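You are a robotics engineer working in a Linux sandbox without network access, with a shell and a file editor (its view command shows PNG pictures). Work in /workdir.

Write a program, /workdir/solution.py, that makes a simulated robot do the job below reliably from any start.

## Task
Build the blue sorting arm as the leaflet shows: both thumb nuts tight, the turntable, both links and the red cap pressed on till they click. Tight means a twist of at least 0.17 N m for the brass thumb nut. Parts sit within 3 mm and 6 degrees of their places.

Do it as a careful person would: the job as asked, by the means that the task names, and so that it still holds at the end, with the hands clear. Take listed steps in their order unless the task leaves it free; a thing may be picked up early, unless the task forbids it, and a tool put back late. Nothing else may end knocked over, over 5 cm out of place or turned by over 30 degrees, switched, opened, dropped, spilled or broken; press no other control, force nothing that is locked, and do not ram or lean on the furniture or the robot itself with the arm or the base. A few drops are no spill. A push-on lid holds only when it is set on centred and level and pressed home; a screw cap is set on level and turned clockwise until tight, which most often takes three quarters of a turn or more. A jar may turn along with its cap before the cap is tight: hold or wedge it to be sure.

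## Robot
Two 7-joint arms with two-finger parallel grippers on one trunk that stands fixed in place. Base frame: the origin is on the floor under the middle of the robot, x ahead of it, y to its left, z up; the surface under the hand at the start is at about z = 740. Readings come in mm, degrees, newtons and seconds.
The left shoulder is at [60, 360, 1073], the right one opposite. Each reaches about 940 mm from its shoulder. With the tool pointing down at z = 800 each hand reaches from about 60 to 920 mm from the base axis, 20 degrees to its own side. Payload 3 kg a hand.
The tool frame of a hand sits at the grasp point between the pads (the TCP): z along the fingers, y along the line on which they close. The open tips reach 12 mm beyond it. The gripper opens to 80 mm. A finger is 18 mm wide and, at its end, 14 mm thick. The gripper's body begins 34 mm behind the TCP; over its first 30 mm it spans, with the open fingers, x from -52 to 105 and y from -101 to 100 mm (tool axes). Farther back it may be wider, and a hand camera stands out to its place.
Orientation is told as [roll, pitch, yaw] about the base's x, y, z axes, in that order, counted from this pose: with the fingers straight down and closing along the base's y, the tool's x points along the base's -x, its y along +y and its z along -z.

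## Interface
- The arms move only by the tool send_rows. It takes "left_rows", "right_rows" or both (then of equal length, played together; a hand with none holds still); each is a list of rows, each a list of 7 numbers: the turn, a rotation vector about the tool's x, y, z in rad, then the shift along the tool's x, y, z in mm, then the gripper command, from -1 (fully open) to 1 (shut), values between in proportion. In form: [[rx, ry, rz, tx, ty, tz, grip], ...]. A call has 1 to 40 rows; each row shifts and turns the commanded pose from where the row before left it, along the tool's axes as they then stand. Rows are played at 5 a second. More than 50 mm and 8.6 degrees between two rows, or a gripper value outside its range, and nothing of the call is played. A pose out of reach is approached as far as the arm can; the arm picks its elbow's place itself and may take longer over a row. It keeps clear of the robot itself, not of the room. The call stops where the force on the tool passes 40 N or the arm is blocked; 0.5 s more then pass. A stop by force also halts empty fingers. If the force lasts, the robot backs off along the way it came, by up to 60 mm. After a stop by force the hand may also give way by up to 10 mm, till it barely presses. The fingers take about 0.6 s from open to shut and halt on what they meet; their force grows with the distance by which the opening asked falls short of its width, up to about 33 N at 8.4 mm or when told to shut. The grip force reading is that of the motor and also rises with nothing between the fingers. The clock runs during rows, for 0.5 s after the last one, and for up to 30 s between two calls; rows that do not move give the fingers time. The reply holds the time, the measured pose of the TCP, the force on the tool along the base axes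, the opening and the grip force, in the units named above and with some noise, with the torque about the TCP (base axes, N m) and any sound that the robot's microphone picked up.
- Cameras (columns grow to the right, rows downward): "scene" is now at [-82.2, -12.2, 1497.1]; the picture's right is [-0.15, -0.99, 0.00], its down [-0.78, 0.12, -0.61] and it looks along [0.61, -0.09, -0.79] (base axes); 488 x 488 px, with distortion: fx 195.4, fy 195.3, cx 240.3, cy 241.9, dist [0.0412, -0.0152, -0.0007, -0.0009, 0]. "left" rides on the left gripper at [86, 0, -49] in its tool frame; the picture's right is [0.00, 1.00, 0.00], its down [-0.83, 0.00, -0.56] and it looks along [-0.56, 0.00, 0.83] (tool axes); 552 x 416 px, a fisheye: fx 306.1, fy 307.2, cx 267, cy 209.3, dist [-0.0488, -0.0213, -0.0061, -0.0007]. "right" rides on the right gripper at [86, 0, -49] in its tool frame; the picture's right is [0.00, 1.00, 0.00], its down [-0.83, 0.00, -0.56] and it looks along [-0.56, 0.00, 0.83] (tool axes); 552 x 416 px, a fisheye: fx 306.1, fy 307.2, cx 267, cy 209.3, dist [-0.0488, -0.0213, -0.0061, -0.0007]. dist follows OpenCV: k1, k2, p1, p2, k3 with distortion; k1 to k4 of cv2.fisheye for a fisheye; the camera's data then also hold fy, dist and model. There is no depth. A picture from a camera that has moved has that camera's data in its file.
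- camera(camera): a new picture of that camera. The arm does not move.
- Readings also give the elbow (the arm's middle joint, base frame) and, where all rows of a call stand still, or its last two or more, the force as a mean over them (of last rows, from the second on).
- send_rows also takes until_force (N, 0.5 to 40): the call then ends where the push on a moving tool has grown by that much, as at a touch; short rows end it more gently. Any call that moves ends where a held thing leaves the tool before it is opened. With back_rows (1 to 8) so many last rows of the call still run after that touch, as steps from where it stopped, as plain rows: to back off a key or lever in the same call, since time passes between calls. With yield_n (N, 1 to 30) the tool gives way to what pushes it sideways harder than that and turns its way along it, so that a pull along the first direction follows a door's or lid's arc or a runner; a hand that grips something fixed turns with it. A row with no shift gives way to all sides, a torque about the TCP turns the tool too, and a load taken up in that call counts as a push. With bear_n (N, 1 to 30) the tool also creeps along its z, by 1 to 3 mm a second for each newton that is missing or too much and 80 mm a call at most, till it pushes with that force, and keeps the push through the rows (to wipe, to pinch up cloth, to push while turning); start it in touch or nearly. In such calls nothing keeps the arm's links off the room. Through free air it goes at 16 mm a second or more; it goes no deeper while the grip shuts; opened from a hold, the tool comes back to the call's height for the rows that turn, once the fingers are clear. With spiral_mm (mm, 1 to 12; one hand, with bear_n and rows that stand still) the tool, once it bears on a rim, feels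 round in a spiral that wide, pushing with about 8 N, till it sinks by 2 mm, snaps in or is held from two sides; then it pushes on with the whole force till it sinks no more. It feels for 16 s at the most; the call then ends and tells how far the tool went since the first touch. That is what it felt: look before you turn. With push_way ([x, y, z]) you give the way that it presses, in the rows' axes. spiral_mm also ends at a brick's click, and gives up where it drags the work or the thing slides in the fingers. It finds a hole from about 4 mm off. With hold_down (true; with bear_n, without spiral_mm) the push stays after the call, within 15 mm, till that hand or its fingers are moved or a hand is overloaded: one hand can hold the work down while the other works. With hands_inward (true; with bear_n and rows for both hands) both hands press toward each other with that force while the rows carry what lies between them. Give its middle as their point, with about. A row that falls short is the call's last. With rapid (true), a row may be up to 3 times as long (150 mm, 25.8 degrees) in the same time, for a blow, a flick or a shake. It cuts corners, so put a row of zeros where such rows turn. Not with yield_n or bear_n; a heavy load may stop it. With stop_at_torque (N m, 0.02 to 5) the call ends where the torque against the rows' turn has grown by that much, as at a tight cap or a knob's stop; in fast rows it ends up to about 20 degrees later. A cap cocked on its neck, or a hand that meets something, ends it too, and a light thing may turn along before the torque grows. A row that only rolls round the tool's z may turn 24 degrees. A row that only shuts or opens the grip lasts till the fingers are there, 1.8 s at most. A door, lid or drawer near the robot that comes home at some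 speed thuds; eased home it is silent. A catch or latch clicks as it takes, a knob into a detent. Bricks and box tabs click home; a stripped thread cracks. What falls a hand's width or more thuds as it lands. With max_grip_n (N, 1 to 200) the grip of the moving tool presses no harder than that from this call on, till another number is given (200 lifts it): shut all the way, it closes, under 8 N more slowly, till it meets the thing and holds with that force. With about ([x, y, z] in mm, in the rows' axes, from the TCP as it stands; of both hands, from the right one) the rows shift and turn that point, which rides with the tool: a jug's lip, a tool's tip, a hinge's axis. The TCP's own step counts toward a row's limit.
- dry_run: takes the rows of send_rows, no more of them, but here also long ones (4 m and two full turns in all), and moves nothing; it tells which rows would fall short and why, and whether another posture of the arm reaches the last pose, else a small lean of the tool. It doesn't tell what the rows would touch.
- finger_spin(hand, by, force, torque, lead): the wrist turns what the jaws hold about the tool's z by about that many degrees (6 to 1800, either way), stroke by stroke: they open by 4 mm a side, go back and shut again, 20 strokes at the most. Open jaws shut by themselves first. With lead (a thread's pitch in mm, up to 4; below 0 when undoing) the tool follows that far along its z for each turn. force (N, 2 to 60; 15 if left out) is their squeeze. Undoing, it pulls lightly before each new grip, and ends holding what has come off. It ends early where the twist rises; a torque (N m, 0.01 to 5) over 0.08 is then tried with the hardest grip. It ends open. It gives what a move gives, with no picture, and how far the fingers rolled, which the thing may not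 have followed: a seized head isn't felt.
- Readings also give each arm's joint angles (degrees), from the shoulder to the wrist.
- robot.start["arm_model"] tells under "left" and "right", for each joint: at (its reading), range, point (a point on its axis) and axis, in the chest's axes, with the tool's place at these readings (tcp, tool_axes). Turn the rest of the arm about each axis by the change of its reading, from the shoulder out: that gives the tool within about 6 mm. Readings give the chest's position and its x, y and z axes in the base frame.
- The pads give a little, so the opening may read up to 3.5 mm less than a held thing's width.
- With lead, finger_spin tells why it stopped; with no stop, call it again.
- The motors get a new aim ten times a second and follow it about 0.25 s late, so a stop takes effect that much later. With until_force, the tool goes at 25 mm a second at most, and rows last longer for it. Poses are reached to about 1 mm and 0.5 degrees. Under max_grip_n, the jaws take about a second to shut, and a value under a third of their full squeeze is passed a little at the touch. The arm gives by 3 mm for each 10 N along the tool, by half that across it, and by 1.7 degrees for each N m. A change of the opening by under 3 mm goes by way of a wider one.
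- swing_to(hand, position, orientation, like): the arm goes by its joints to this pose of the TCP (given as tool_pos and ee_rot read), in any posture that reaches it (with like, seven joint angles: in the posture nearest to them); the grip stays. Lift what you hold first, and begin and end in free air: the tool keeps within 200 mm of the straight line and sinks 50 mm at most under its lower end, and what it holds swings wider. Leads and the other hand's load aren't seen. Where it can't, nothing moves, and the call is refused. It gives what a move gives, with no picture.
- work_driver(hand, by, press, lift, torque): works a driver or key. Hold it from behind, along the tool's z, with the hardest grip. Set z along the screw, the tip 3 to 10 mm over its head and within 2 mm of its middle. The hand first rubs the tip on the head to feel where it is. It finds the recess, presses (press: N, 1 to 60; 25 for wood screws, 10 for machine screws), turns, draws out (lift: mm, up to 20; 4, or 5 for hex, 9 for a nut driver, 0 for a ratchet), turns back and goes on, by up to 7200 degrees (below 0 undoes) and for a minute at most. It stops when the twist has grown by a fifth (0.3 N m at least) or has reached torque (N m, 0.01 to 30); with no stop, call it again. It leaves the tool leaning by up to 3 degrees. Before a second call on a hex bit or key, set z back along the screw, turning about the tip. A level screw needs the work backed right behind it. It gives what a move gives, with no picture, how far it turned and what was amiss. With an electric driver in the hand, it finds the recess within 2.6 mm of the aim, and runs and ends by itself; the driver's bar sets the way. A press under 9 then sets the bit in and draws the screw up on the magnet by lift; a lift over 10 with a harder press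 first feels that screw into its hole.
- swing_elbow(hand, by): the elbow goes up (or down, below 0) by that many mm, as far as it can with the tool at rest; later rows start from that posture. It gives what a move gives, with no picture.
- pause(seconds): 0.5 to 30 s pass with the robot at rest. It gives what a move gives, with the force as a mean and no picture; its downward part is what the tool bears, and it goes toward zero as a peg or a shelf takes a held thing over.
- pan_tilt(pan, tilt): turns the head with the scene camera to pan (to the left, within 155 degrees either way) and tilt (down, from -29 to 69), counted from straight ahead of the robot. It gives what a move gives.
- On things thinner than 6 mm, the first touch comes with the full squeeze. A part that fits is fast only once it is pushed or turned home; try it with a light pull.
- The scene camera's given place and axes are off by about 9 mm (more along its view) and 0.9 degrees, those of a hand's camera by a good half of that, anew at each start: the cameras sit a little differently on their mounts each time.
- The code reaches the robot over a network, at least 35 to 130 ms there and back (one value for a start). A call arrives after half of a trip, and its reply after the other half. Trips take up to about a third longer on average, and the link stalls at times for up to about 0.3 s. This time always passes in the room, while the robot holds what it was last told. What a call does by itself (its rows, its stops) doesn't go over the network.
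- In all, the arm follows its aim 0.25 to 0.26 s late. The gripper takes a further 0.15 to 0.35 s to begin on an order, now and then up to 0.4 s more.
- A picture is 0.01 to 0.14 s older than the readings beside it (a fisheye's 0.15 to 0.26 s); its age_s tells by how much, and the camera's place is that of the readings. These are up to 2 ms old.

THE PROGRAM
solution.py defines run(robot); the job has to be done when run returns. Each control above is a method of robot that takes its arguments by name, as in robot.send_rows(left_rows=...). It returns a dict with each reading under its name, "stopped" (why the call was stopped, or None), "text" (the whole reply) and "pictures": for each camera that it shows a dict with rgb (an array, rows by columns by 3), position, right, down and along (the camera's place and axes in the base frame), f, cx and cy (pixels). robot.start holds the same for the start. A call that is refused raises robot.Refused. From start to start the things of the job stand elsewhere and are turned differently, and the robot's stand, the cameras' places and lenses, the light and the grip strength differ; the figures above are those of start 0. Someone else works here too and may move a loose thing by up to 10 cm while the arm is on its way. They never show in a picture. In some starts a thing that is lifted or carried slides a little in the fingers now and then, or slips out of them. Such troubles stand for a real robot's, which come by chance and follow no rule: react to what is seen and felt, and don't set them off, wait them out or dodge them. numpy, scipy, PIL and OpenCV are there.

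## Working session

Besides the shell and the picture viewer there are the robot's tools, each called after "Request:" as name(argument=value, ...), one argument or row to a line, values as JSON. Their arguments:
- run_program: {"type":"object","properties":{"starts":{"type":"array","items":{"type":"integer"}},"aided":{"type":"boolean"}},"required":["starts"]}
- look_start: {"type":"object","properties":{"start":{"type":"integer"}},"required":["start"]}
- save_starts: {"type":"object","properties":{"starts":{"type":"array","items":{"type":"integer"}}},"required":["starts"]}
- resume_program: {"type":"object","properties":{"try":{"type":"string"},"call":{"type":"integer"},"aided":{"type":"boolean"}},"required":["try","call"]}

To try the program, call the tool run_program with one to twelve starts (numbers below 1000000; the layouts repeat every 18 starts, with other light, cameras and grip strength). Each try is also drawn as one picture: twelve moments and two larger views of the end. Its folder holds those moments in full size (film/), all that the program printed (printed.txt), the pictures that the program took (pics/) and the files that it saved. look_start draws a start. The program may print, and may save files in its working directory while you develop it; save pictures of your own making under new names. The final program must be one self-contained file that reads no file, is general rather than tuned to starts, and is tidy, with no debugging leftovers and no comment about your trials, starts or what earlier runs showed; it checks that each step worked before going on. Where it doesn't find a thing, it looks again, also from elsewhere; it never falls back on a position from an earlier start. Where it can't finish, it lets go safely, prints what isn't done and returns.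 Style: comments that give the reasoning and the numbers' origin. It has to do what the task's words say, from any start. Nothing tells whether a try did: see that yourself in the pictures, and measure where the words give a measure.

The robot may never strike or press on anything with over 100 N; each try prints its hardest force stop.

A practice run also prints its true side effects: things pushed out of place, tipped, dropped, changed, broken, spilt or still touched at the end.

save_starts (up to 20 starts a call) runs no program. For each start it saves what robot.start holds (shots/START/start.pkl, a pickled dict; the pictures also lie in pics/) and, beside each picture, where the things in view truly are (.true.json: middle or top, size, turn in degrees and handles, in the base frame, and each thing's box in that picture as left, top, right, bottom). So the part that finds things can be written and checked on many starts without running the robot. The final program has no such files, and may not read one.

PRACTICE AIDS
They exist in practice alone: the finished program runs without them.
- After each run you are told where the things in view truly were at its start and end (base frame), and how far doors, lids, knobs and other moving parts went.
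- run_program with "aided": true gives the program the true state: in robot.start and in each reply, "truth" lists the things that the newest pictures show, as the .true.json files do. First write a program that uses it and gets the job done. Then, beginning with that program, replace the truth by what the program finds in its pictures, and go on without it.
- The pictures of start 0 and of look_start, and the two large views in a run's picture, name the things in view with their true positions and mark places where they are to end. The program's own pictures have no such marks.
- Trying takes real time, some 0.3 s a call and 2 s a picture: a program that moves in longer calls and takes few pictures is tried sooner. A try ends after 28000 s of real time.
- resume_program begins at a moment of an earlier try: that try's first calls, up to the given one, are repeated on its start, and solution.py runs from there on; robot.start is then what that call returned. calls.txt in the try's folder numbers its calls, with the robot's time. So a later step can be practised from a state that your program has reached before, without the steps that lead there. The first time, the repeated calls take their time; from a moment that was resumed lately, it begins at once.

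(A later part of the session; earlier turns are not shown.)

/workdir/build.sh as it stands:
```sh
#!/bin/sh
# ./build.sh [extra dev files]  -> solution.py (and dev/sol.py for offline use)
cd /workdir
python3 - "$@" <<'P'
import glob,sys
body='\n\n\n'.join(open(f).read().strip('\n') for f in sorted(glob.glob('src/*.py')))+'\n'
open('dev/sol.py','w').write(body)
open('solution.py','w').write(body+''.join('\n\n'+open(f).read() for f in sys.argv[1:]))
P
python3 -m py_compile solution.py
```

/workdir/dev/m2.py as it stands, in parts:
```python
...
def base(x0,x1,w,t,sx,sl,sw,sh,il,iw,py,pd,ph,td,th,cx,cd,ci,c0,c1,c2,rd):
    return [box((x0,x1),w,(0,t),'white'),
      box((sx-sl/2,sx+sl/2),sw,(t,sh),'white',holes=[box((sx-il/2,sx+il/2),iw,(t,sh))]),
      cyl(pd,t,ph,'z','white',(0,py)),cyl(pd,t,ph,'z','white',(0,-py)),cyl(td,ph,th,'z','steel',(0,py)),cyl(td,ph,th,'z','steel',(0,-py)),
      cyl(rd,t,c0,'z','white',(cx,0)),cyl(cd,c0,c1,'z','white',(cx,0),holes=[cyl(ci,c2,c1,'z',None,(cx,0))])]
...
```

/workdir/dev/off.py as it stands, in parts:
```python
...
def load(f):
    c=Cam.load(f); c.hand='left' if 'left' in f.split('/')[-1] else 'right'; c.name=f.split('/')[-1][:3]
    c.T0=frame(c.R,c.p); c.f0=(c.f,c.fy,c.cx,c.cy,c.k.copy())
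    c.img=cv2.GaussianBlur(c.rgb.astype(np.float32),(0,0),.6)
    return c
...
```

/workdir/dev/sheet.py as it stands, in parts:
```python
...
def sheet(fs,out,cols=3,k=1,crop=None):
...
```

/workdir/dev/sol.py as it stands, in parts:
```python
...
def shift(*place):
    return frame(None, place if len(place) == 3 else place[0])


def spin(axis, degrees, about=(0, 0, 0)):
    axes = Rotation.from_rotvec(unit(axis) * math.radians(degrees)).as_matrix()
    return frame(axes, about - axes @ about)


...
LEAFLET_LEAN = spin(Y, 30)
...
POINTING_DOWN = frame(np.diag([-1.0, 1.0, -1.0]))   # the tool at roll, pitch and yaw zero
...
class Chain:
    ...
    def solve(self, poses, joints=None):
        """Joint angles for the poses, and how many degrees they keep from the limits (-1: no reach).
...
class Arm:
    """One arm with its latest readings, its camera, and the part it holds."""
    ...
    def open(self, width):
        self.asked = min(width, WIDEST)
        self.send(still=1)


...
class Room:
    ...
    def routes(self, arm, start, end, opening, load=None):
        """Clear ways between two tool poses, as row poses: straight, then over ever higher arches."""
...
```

```bash
cd /workdir && cat dev/off.py dev/sheet.py dev/cam.py tab.py; ls runs runs/007_start18 runs/007_start18/pics runs/005_start1/pics; cat shots/1/pics/000_left.true.json | head -50
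```

```text
"""offline measuring: shape parameters + poses + mount by edge fitting"""
import glob,json,re,ast
from geo import *
from cam import Cam,save,tri
CAM_R = np.array([[0, 1, 0], [-0.827, 0, -0.562], [-0.562, 0, 0.827]]).T
def load(f):
    c=Cam.load(f); c.hand='left' if 'left' in f.split('/')[-1] else 'right'; c.name=f.split('/')[-1][:3]
    c.T0=frame(c.R,c.p); c.f0=(c.f,c.fy,c.cx,c.cy,c.k.copy())
    c.img=cv2.GaussianBlur(c.rgb.astype(np.float32),(0,0),.6)
    return c
def mount(c,m):
    T=c.T0@twist(np.r_[m[:3],np.radians(m[3:6])]); c.R=T[:3,:3]; c.p=T[:3,3]
    if len(m)>6:
        c.f=c.f0[0]+m[6]; c.fy=c.f0[1]+m[6]; c.k=c.f0[4]+[m[7]/100,0,0,0]
def pose6(v): return frame(Rot.from_euler('xyz',v[3:],degrees=True).as_matrix(),v[:3])
def match(c,sh,T,reach,others=(),thr=2.0):
    eye=apply(inv(T),c.p); E=sh.outline(eye); vis=~sh.blocks(E[:,:3],eye)
    P=apply(T,E[:,:3])
    for s2,T2 in others:
        vis&=~s2.blocks(apply(inv(T2),P),apply(inv(T2),c.p))
    uv=c.project(P); t=c.project(P+E[:,3:]@T[:3,:3].T*.5)-uv; L=np.linalg.norm(t,axis=1)
    vis&=(uv[:,0]>25)&(uv[:,0]<527)&(uv[:,1]>6)&(uv[:,1]<410)&(L>.15)&~((uv[:,1]>285)&(abs(uv[:,0]-267)>95))&(np.hypot(uv[:,0]-267,uv[:,1]-209)<280)
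    idx=np.flatnonzero(vis)
    if not len(idx): return idx,np.zeros((0,2)),np.zeros((0,2)),np.zeros(0),uv[vis]
    uv=uv[idx]; t=t[idx]/L[idx,None]; n=np.c_[-t[:,1],t[:,0]]
    o=np.arange(-reach-1,reach+1.01,.5)
    prof=0
    for a in (-1.2,0,1.2):
        q=(uv[:,None]+n[:,None]*o[:,None]+t[:,None]*a).astype(np.float32)
        prof=prof+cv2.remap(c.img,q[...,0],q[...,1],cv2.INTER_CUBIC)/3
    g=np.linalg.norm(prof[:,2:]-prof[:,:-2],axis=2); o=o[1:-1]
    pk=(g[:,1:-1]>=g[:,2:])&(g[:,1:-1]>g[:,:-2])&(g[:,1:-1]>thr)
    sc=np.where(pk,np.sqrt(g[:,1:-1])*np.exp(-.5*(o[1:-1]/(reach*.6))**2),0)
    j=sc.argmax(1); r=np.arange(len(j)); ok=sc[r,j]>0
    a,b,d=g[r,j],g[r,j+1],g[r,j+2]
    off=o[j+1]+.25*(a-d)/np.minimum(a-2*b+d,-1e-6)
    w=np.minimum(b/12,1)
    return idx[ok],(uv+n*off[:,None])[ok],n[ok],w[ok],uv
def solve(objs,cams,M,free,reaches=(8,5,3,3,2,2),verbose=True,per=None):
    """objs: name->dict(build,par,pose,views); M: hand->mount list; free: list of (obj,param) | (obj,i) | (hand,i) | ('cam',name,i)"""
    per=per if per is not None else {}
    def get(k):
        if k[0]=='cam': return per.setdefault(k[1],[0.]*6)[k[2]]
        return M[k[0]][k[1]] if k[0] in M else (objs[k[0]]['pose'] if isinstance(k[1],int) else objs[k[0]]['par'])[k[1]]
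    def put(k,v):
        if k[0]=='cam': per[k[1]][k[2]]=v; return
        (M[k[0]] if k[0] in M else objs[k[0]]['pose'] if isinstance(k[1],int) else objs[k[0]]['par'])[k[1]]=v
    def setc():
        for c in cams.values():
            mount(c,M[c.hand])
            if c.name in per: c.p=c.p+per[c.name][:3]; c.R=Rot.from_rotvec(np.radians(per[c.name][3:])).as_matrix()@c.R
    for reach in reaches:
        setc(); S={n:Shape(o['build'](**o['par']),2.0) for n,o in objs.items()}
        obs=[]
        for n,o in objs.items():
            oth=[(S[k],pose6(objs[k]['pose'])) for k in objs if k!=n]
            for v in o['views']:
                obs.append((n,v)+match(cams[v],S[n],pose6(o['pose']),reach,oth)[:4])
        def res(S):
            setc(); out=[]
            for n,v,idx,q,nn,w in obs:
                T=pose6(objs[n]['pose']); c=cams[v]
                E=S[n].outline(apply(inv(T),c.p))[idx,:3]
                out.append(((c.project(apply(T,E))-q)*nn).sum(1))
            return np.concatenate(out)
        w0=np.concatenate([o[5] for o in obs]); r=res(S); J=[]
        for k in free:
            v=get(k)
            for h in (1e-4,-1e-4):
              try:
                put(k,v+h); S2=S
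                if isinstance(k[1],str) and k[0]!='cam':
                    S2=dict(S)
                    for n,o in objs.items():
                        if o['par'] is objs[k[0]]['par']:
                            S2[n]=Shape(o['build'](**o['par']),2.0,S[n].keep)
                            if len(S2[n].side)!=len(S[n].side): raise IndexError
                J.append((res(S2)-r)/h); break
              except IndexError: pass
            else: J.append(r*0)
            put(k,v)
        if not free: break
        J=np.array(J).T; d=np.zeros(len(free))
        for it in range(6):
            e=r+J@d; sg=max(.35,reach/6)
            w=w0/(1+(e/sg)**2)**2
            H=J.T@(J*w[:,None])+np.eye(len(free))*.05
            d=-np.linalg.solve(H,J.T@(w*r))
        for k,x in zip(free,d): put(k,get(k)+x)
    setc()
    if verbose and free:
        e=r+J@d; sd=np.sqrt(np.diag(np.linalg.inv(H)))*.5
        print('n',len(e),'median |e|',np.median(abs(e)).round(3),'inl',(abs(e)<.5).mean().round(3))
        print(' '.join(f"{'.'.join(map(str,k[1:])) if isinstance(k[1],str) else k[0]+str(k[1])}={get(k):.2f}"+(f'(+-{s:.2f})' if s>.15 else '') for k,s in zip(free,sd) if k[0]!='cam'))
    return per
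def draw(objs,cams,name,views,out,k=4,half=None,cols=3,dots=True):
    S={n:Shape(o['build'](**o['par']),1.0) for n,o in objs.items()}; ims=[]
    for v in views:
        c=cams[v]; T=pose6(objs[name]['pose']); ctr=c.project(apply(T,S[name].mid))
        h=half or 60
        A=np.array([[k,0,k*(h-ctr[0])],[0,k,k*(h-ctr[1])]])
        im=cv2.warpAffine(c.rgb,A,(int(2*h*k),int(2*h*k)),flags=cv2.INTER_CUBIC)
        im=(255*(im/255.)**.7).astype(np.uint8)
        if dots:
          for n,o in objs.items():
            oth=[(S[j],pose6(objs[j]['pose'])) for j in objs if j!=n]
            uv=match(c,S[n],pose6(o['pose']),2,oth)[4]
            for p in uv@A[:,:2].T+A[:,2]: cv2.circle(im,(int(round(p[0])),int(round(p[1]))),1,(255,255,0) if n==name else (0,255,0),-1)
        cv2.putText(im,v,(3,14),0,.5,(255,0,0),1); ims.append(im)
    while len(ims)%cols: ims.append(ims[0]*0)
    save(out,np.vstack([np.hstack(ims[i:i+cols]) for i in range(0,len(ims),cols)]))
def run_cams(run):
    return {c.name:c for c in map(load,[f for f in sorted(glob.glob(f'../runs/{run}*/pics/*.png')) if 'scene' not in f and '/000_' not in f])}
def use_readings(C,run):
    from base import rpy_to_R,CAM_P
    L=[l for l in open(glob.glob(f'../runs/{run}*/printed.txt')[0]) if l.startswith('[')]
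    for l,n in zip(L,C):
        m=re.findall(r'\[[^\]]*\]',l); p=np.array(ast.literal_eval(m[2])); R=rpy_to_R(ast.literal_eval(m[3]))
        u,_,vt=np.linalg.svd(CAM_R); C[n].T0=frame(R@u@vt,p+R@CAM_P)
import sys,glob
from cam import *
def sheet(fs,out,cols=3,k=1,crop=None):
    ims=[]
    for f in fs:
        im=cv2.imread(f)[:,:,::-1]
        if crop: im=im[crop[1]:crop[3],crop[0]:crop[2]]
        im=cv2.resize(im,None,fx=k,fy=k,interpolation=cv2.INTER_CUBIC).copy()
        cv2.putText(im,f.split('/')[-1][:-4],(3,14),0,0.5,(255,255,0),1)
        ims.append(im)
    H=max(i.shape[0] for i in ims);W=max(i.shape[1] for i in ims)
    ims=[np.pad(i,((0,H-i.shape[0]),(0,W-i.shape[1]),(0,0))) for i in ims]
    while len(ims)%cols: ims.append(ims[0]*0)
    save(out,np.vstack([np.hstack(ims[i:i+cols]) for i in range(0,len(ims),cols)]))
import json, numpy as np, cv2
class Cam:
    def __init__(s, d, rgb=None):
        s.p=np.array(d['position'],float)
        R=np.array([d['right'],d['down'],d['along']],float).T
        u,_,vt=np.linalg.svd(R); s.R=u@vt
        s.f=d['f']; s.fy=d.get('fy',d['f']); s.cx=d['cx']; s.cy=d['cy']; s.k=np.array(d['dist'],float); s.model=d['model']
        s.rgb=d.get('rgb') if rgb is None else rgb
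    @staticmethod
    def load(base):
        base=base.replace('.png','')
        return Cam(json.load(open(base+'.json')), cv2.imread(base+'.png')[:,:,::-1].copy())
    def project(s,P):
        q=(np.asarray(P,float)-s.p)@s.R
        if s.model=='fisheye':
            r=np.hypot(q[...,0],q[...,1]); th=np.arctan2(r,q[...,2]); t2=th*th
            d=th*(1+t2*(s.k[0]+t2*(s.k[1]+t2*(s.k[2]+t2*s.k[3]))))/np.maximum(r,1e-9)
            d=np.where(th<1.35,d,1e3)
            return np.stack([s.cx+s.f*d*q[...,0], s.cy+s.fy*d*q[...,1]],-1)
        x=q[...,0]/q[...,2]; y=q[...,1]/q[...,2]; r2=x*x+y*y; k1,k2,p1,p2,k3=s.k
        d=1+r2*(k1+r2*(k2+r2*k3))
        return np.stack([s.cx+s.f*(x*d+2*p1*x*y+p2*(r2+2*x*x)), s.cy+s.fy*(y*d+p1*(r2+2*y*y)+2*p2*x*y)],-1)
    def ray(s,uv):
        uv=np.asarray(uv,float); x=(uv[...,0]-s.cx)/s.f; y=(uv[...,1]-s.cy)/s.fy
        if s.model=='fisheye':
            r=np.hypot(x,y); th=r.copy()
            for _ in range(12):
                t2=th*th; th=np.minimum(r/(1+t2*(s.k[0]+t2*(s.k[1]+t2*(s.k[2]+t2*s.k[3])))),1.35)
            k=np.sin(th)/np.maximum(r,1e-9)
            q=np.stack([x*k,y*k,np.cos(th)],-1)
        else:
            n=cv2.undistortPoints(uv.reshape(-1,1,2),np.array([[s.f,0,s.cx],[0,s.fy,s.cy],[0,0,1]]),s.k).reshape(uv.shape)
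            q=np.concatenate([n,np.ones(uv.shape[:-1]+(1,))],-1); q/=np.linalg.norm(q,axis=-1,keepdims=True)
        return q@s.R.T
    def hit(s,uv,z):
        d=s.ray(uv); t=(z-s.p[2])/d[...,2]
        return s.p+d*t[...,None]
    def plane(s,o,ex,ey,w,h):
        u,v=np.meshgrid(np.arange(w),np.arange(h))
        P=np.array(o)+u[...,None]*np.array(ex)+v[...,None]*np.array(ey)
        m=s.project(P).astype(np.float32)
        return cv2.remap(s.rgb,m[...,0],m[...,1],cv2.INTER_CUBIC)
def tri(cams,uvs):
    A=np.zeros((3,3));b=np.zeros(3)
    for c,uv in zip(cams,uvs):
        d=c.ray(np.array(uv,float)); M=np.eye(3)-np.outer(d,d); A+=M; b+=M@c.p
    P=np.linalg.solve(A,b)
    return P,[float(np.linalg.norm(c.project(P)-uv)) for c,uv in zip(cams,uvs)]
def save(name,rgb,k=1):
    if k!=1: rgb=cv2.resize(rgb,None,fx=k,fy=k,interpolation=cv2.INTER_CUBIC)
    cv2.imwrite(name,np.ascontiguousarray(rgb[:,:,::-1]) if rgb.ndim==3 else rgb)
import json,glob,pickle
from collections import defaultdict
D=defaultdict(list)
for s in range(18):
    seen={}
    for c in ['scene','left','right']:
        for t in json.load(open(f'shots/{s}/pics/000_{c}.true.json'))['things']:
            seen[(t['name'],tuple(t['centre']))]=t
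    for t in seen.values(): D[t['name']].append((s,t))
    st=pickle.load(open(f'shots/{s}/start.pkl','rb'))
    print(s,st['left_tool_pos'],st['right_tool_pos'],st['left_ee_rot'],st['right_ee_rot'],st['chest position'],st['head pan, tilt'],st['pictures']['left']['f'],st['pictures']['left']['rgb'].shape,st['pictures']['scene']['rgb'].shape)
for n,l in D.items():
    print(n)
    for s,t in l: print('  ',s,t['centre'],t['size'],t['yaw'],t['tilt'],t['foot_top_z'],{k:v for k,v in t.items() if k not in('name','centre','size','yaw','tilt','foot_top_z','box')} or '')
runs:
002_start1
003_start0
004_start0
005_start1
006_start1
007_start18
007_start20
007_start21
007_start22
007_start23
007_start24
007_start25
007_start26
008_start1
009_start1
010_start1
011_start1
012_start1
013_start1
014_start1
015_start1

runs/005_start1/pics:
000_left.json
000_left.png
000_right.json
000_right.png
000_scene.json
000_scene.png
007_right.json
007_right.png
012_right.json
012_right.png
016_right.json
016_right.png
021_right.json
021_right.png
026_right.json
026_right.png
031_right.json
031_right.png
036_right.json
036_right.png
041_right.json
041_right.png
045_right.json
045_right.png
050_right.json
050_right.png
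055_right.json
055_right.png
060_right.json
060_right.png
065_right.json
065_right.png
070_right.json
070_right.png
075_right.json
075_right.png
080_right.json
080_right.png
084_right.json
084_right.png
089_right.json
089_right.png
094_right.json
094_right.png
099_right.json
099_right.png
104_right.json
104_right.png
108_right.json
108_right.png
113_right.json
113_right.png
118_right.json
118_right.png
123_right.json
123_right.png
127_right.json
127_right.png
132_right.json
132_right.png
136_right.json
136_right.png
141_right.json
141_right.png
146_right.json
146_right.png
150_right.json
150_right.png
155_right.json
155_right.png
159_right.json
159_right.png
164_right.json
164_right.png
171_left.json
171_left.png
175_left.json
175_left.png
180_left.json
180_left.png
184_left.json
184_left.png
189_left.json
189_left.png
193_left.json
193_left.png
197_left.json
197_left.png
202_left.json
202_left.png
206_left.json
206_left.png
211_left.json
211_left.png
215_left.json
215_left.png
219_left.json
219_left.png
224_left.json
224_left.png
228_left.json
228_left.png
232_left.json
232_left.png
237_left.json
237_left.png
241_left.json
241_left.png
245_left.json
245_left.png
250_left.json
250_left.png
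254_left.json
254_left.png
258_left.json
258_left.png
263_left.json
263_left.png

runs/007_start18:
calls.txt
film
film.png
pics
printed.txt
solution.py

runs/007_start18/pics:
000_left.json
000_left.png
000_right.json
000_right.png
000_scene.json
000_scene.png
003_left.json
003_left.png
006_left.json
006_left.png
008_left.json
008_left.png
012_right.json
012_right.png
014_right.json
014_right.png
016_right.json
016_right.png
019_scene.json
019_scene.png
{"time_s": 0.0, "things": [{"name": "large servo", "centre": [436.0, -96.0, 773.0], "size": [20.0, 54.0, 48.0], "yaw": -95.0, "tilt": 0, "foot_top_z": [749.0, 796.0], "box": [33, -32, 105, 41]}, {"name": "white clamp plate", "centre": [465.0, 140.0, 759.0], "size": [136.0, 36.0, 5.0], "yaw": -90.0, "tilt": 0, "foot_top_z": [757.0, 762.0], "box": [211, -27, 370, 13]}, {"name": "blue side plate", "centre": [680.0, 205.0, 778.0], "size": [5.0, 48.0, 58.0], "yaw": -90.0, "tilt": 0, "foot_top_z": [749.0, 807.0], "box": [337, 168, 356, 224]}, {"name": "small servo", "centre": [600.0, 198.0, 763.0], "size": [23.0, 29.0, 38.0], "yaw": -180.0, "tilt": 90, "foot_top_z": [749.0, 778.0], "box": [324, 106, 366, 138]}, {"name": "blue side plate", "centre": [680.0, 150.0, 778.0], "size": [5.0, 48.0, 58.0], "yaw": -90.0, "tilt": 0, "foot_top_z": [749.0, 807.0], "box": [291, 167, 302, 225]}, {"name": "small servo", "centre": [600.0, 117.0, 763.0], "size": [23.0, 29.0, 38.0], "yaw": 0.0, "tilt": 90, "foot_top_z": [749.0, 778.0], "box": [245, 105, 285, 135]}, {"name": "blue bridge", "centre": [431.0, -347.0, 757.0], "size": [79.0, 48.0, 17.0], "yaw": -101.0, "tilt": 0, "foot_top_z": [749.0, 766.0], "box": [-20, 43, 2, 83]}, {"name": "round electromagnet", "centre": [399.0, -251.0, 772.0], "size": [20.0, 20.0, 63.0], "yaw": 156.0, "tilt": 0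, "foot_top_z": [740.0, 803.0], "box": [-4, 8, 25, 45]}, {"name": "wooden magnet head", "centre": [535.0, -386.0, 764.0], "size": [26.0, 26.0, 30.0], "yaw": 70.0, "tilt": 0, "foot_top_z": [749.0, 779.0], "box": [-35, 110, -18, 142]}, {"name": "blue forearm", "centre": [651.0, -330.0, 786.0], "size": [124.0, 132.0, 58.0], "yaw": -90.0, "tilt": 0, "foot_top_z": [757.0, 815.0], "box": [-21, 135, 16, 236]}, {"name": "brass thumb nut", "centre": [583.0, 30.0, 756.0], "size": [25.0, 25.0, 14.0], "yaw": 5.0, "tilt": 0, "foot_top_z": [749.0, 763.0], "box": [165, 92, 192, 119]}, {"name": "brass thumb nut", "centre": [469.0, 16.0, 756.0], "size": [25.0, 25.0, 14.0], "yaw": 94.0, "tilt": 0, "foot_top_z": [749.0, 763.0], "box": [142, -13, 176, 16]}, {"name": "blue turntable", "centre": [470.0, -240.0, 759.0], "size": [84.0, 56.0, 20.0], "yaw": -90.0, "tilt": 0, "foot_top_z": [749.0, 769.0], "box": [-23, 22, 43, 104]}, {"name": "blue forked link", "centre": [695.0, 90.0, 791.0], "size": [18.0, 84.0, 6.0], "yaw": -180.0, "tilt": 90, "foot_top_z": [749.0, 833.0], "box": [232, 195, 245, 248]}, {"name": "blue forked link", "centre": [695.0, 40.0, 791.0], "size": [18.0, 84.0, 6.0], "yaw": 0.0, "tilt": 90, "foot_top_z": [749.0, 833.0], "box": [180, 195, 201, 248]}, {"name": "red end cap", "centre": [542.0, 21.0, 756.0], "size": [16.0, 16.0, 14.0], "yaw": -162.0, "tilt": 0, "foot_top_z": [749.0, 763.0], "box": [157, 58, 178, 77]}]}
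```

View /workdir/start0/pics/000_scene.png

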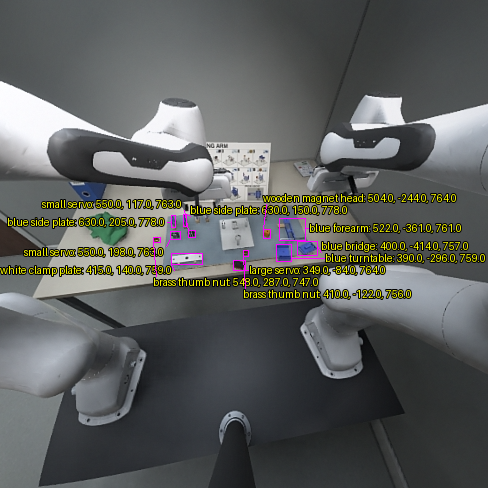

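View /workdir/start0/pics/000_left.png

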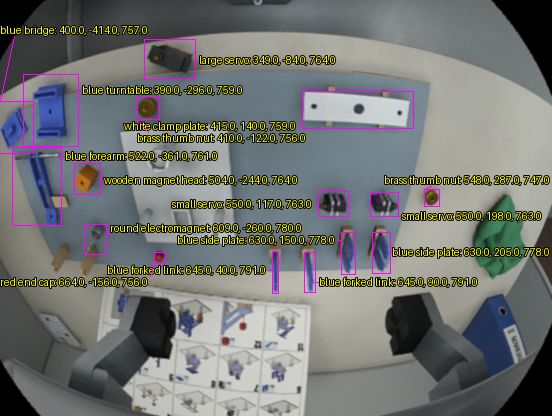

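```bash
cd /workdir/dev && cat ../runs/007_start22/printed.txt | cut -c1-250; python3 -c "
from sheet import *
import glob
fs=sorted(glob.glob('../runs/007_start22/pics/0[0-1]*_left.png')+glob.glob('../runs/007_start22/pics/0[0-1]*_right.png'))
fs=[f for f in fs if '000_' not in f]
sheet(fs,'../v/a.png',3,1)
"; cat ../runs/007_start22/solution.py | tail -30
```

```text
[ 430  330 1060] 0 15 [-1.5  2.3  0.6] [428.5, 332.3, 1060.6] [0.1, 15.0, 0.1] [9.0, -21.3, -4.8, 140.3, -0.6, 76.0, 5.1] None
[ 600  330 1060] 0 15 [ 0.5 -2.9 -0.1] [600.5, 327.1, 1059.9] [0.1, 15.0, 0.1] [8.4, 8.5, -5.5, 107.0, 1.5, 79.5, 2.5] None
[ 450   60 1060] 0 15 [ 0.3 -0.2 -1. ] [450.3, 59.8, 1059.0] [-0.2, 15.0, -0.3] [23.9, -1.7, 10.5, 120.4, 9.1, 73.8, 30.5] None
[ 430 -330 1060] 0 15 [-1.2  1.1 -0.3] [428.8, -328.9, 1059.7] [-0.3, 15.1, -0.1] [-0.1, -21.1, 4.1, 140.2, 2.3, 75.9, 2.8] None
[ 600 -330 1060] 0 15 [0.9 0.4 4. ] [600.9, -329.6, 1064.0] [0.2, 15.0, 0.0] [-0.6, 8.3, 3.7, 106.7, 0.5, 80.0, 2.9] None
[ 600  -60 1060] 0 15 [ 0.3  0.1 -1. ] [600.3, -59.9, 1059.0] [0.3, 15.0, 0.1] [15.3, 21.6, 13.8, 89.7, 2.3, 82.3, 28.2] None
        rows = s.rows(p0, R0, np.array(p, float), R, s.grip[h], step, deg)
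        for i in range(0, len(rows), 40):
            s.last = s.r.send_rows(**{h + '_rows': rows[i:i + 40]}, **kw)
            if s.last['stopped']:
                print('stopped', s.last['stopped']); break
        return s.last
    def cam_to(s, h, cpos, R):
        return s.move(h, np.array(cpos) - R @ CAM_P, R)
    def pic(s, h):
        r = s.r.camera(camera=h)
        return r['pictures'][h]
def run(robot):
    b = Bot(robot)
    def look(h,p,yaw,pitch):
        R=rot([0,0,1],yaw)@rpy_to_R([0,pitch,0])
        p0,R0=b.pose(h)
        rows=b.rows(p0,R0,np.array(p,float),R,-1)+[[0,0,0,0,0,0,-1]]*3
        b.last=robot.send_rows(**{h+'_rows':rows})
        print(np.array(p),yaw,pitch,np.round(b.pose(h)[0]-p,1),b.last[h+'_tool_pos'],b.last[h+'_ee_rot'],b.last[h+'_joint angles'],b.last['stopped'])
        robot.camera(camera=h)
    b.move('right',[430,-380,1080])
    look('left',[430,330,1060],0,15)
    look('left',[600,330,1060],0,15)
    look('left',[450,60,1060],0,15)
    b.move('left',[430,380,1080],R_DOWN)
    look('right',[430,-330,1060],0,15)
    look('right',[600,-330,1060],0,15)
    look('right',[600,-60,1060],0,15)
    b.move('right',[430,-380,1080],R_DOWN)
    robot.camera(camera='scene')
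```

View /workdir/v/a.png

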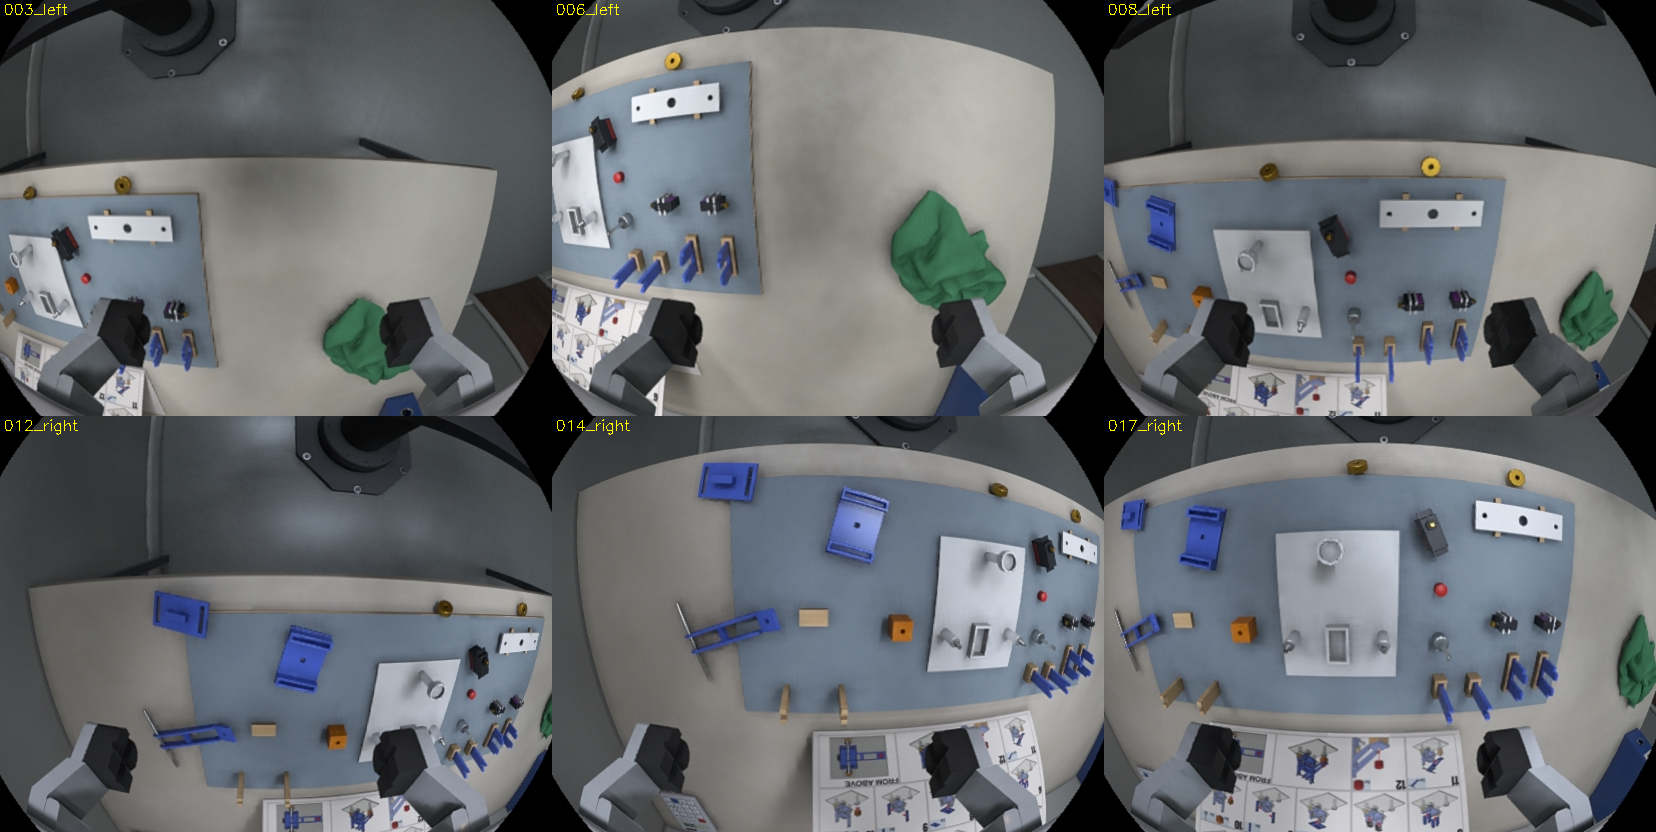

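```bash
cd /workdir && ./build.sh && cat > dev/fake.py <<'E'
import pickle,json
from sol import *
class Fake:
    def __init__(s,n): s.start=pickle.load(open(f'/workdir/shots/{n}/start.pkl','rb'))
BS=[(570,-95),(620,-95),(620,5),(570,5),(670,-95),(670,55),(620,5),(520,55),(620,-45),(720,-95),(670,5),(620,-145),(620,-145),(670,-95),(720,-45),(620,-45),(570,5),(670,-95)]
def tool(p,yaw=0,pitch=0): return shift(p)@spin(Z,yaw)@spin(Y,pitch)@POINTING_DOWN
def mkroom(n):
    r=Fake(n%18); arms=[Arm(r,s) for s in ('left','right')]; room=Room(arms)
    B=shift(*BS[n%18],749)
    room.base.pose=room.board.pose=room.racks.pose=B
    room.leaflet.pose=B@shift(175,0,-9)@LEAFLET_LEAN
    return room
E
cd dev && python3 - <<'E'
from fake import *
import time
room=mkroom(1); L,R=room.arms
q,sp=R.chain.solve(np.array([tool([300,-480,1060])])); R.joints=q[0]; print(np.degrees(q),sp)
for a,b in [(tool([500,140,800],-200),tool([620,-200,850],60)),(tool([500,140,830],-100),tool([620,-100,880],60)),(L.pose,tool([500,140,830],90))]:
    print(L.chain.solve(np.array([a,b]))[1])
    t=time.time(); w=next(room.routes(L,a,b,50),None); print(w and len(w),time.time()-t)
for s in range(18):
    st=Fake(s).start
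    for c in ('left','right'):
        p=st['pictures'][c]; im=p['rgb'].max(2); v,u=np.nonzero(im<6); d=np.hypot(u-p['cx'],v-p['cy'])
        print(s,c,p['f'],p['cx'],p['cy'],np.round(np.percentile(d[d>200],[0.5,5]),0),np.round(np.percentile(d[d>200],0.5)/p['f'],3),end=' | ')
    print()
E
```

```text
[[-26.94476994 -54.27205344   0.2752835  164.80323311   0.23804978
   69.47496823 -26.83917983]] [9.19676689]
[35.89835857 13.4642634 ]
48 0.07480669021606445
[35.15945199 18.77217879]
20 0.019673585891723633
[58.43813516  1.45919265]
16 0.014227867126464844
0 left 306.1 267.0 209.3 [307. 308.] 1.004 | 0 right 306.1 267.0 209.3 [308. 309.] 1.006 | 
1 left 306.1 267.0 209.3 [308. 309.] 1.005 | 1 right 306.1 267.0 209.3 [308. 309.] 1.005 | 
2 left 306.1 267.0 209.3 [307. 308.] 1.003 | 2 right 306.1 267.0 209.3 [307. 308.] 1.003 | 
3 left 306.1 267.0 209.3 [307. 308.] 1.003 | 3 right 306.1 267.0 209.3 [307. 308.] 1.003 | 
4 left 306.1 267.0 209.3 [308. 309.] 1.006 | 4 right 306.1 267.0 209.3 [306. 307.] 1.0 | 
5 left 306.1 267.0 209.3 [307. 308.] 1.003 | 5 right 306.1 267.0 209.3 [307. 308.] 1.003 | 
6 left 306.1 267.0 209.3 [307. 308.] 1.004 | 6 right 306.1 267.0 209.3 [308. 309.] 1.006 | 
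7 left 306.1 267.0 209.3 [307. 308.] 1.003 | 7 right 306.1 267.0 209.3 [307. 308.] 1.004 | 
8 left 306.1 267.0 209.3 [307. 308.] 1.004 | 8 right 306.1 267.0 209.3 [307. 308.] 1.004 | 
9 left 306.1 267.0 209.3 [307. 308.] 1.004 | 9 right 306.1 267.0 209.3 [308. 309.] 1.006 | 
10 left 306.1 267.0 209.3 [306. 307.] 1.0 | 10 right 306.1 267.0 209.3 [308. 309.] 1.007 | 
11 left 306.1 267.0 209.3 [307. 308.] 1.003 | 11 right 306.1 267.0 209.3 [306. 307.] 1.0 | 
12 left 306.1 267.0 209.3 [306. 307.] 1.0 | 12 right 306.1 267.0 209.3 [307. 308.] 1.004 | 
13 left 306.1 267.0 209.3 [307. 308.] 1.004 | 13 right 306.1 267.0 209.3 [307. 308.] 1.004 | 
14 left 306.1 267.0 209.3 [307. 308.] 1.003 | 14 right 306.1 267.0 209.3 [307. 308.] 1.003 | 
15 left 306.1 267.0 209.3 [308. 309.] 1.006 | 15 right 306.1 267.0 209.3 [307. 308.] 1.003 | 
16 left 306.1 267.0 209.3 [307. 308.] 1.002 | 16 right 306.1 267.0 209.3 [308. 309.] 1.005 | 
17 left 306.1 267.0 209.3 [307. 308.] 1.003 | 17 right 306.1 267.0 209.3 [307. 308.] 1.004 | 
```

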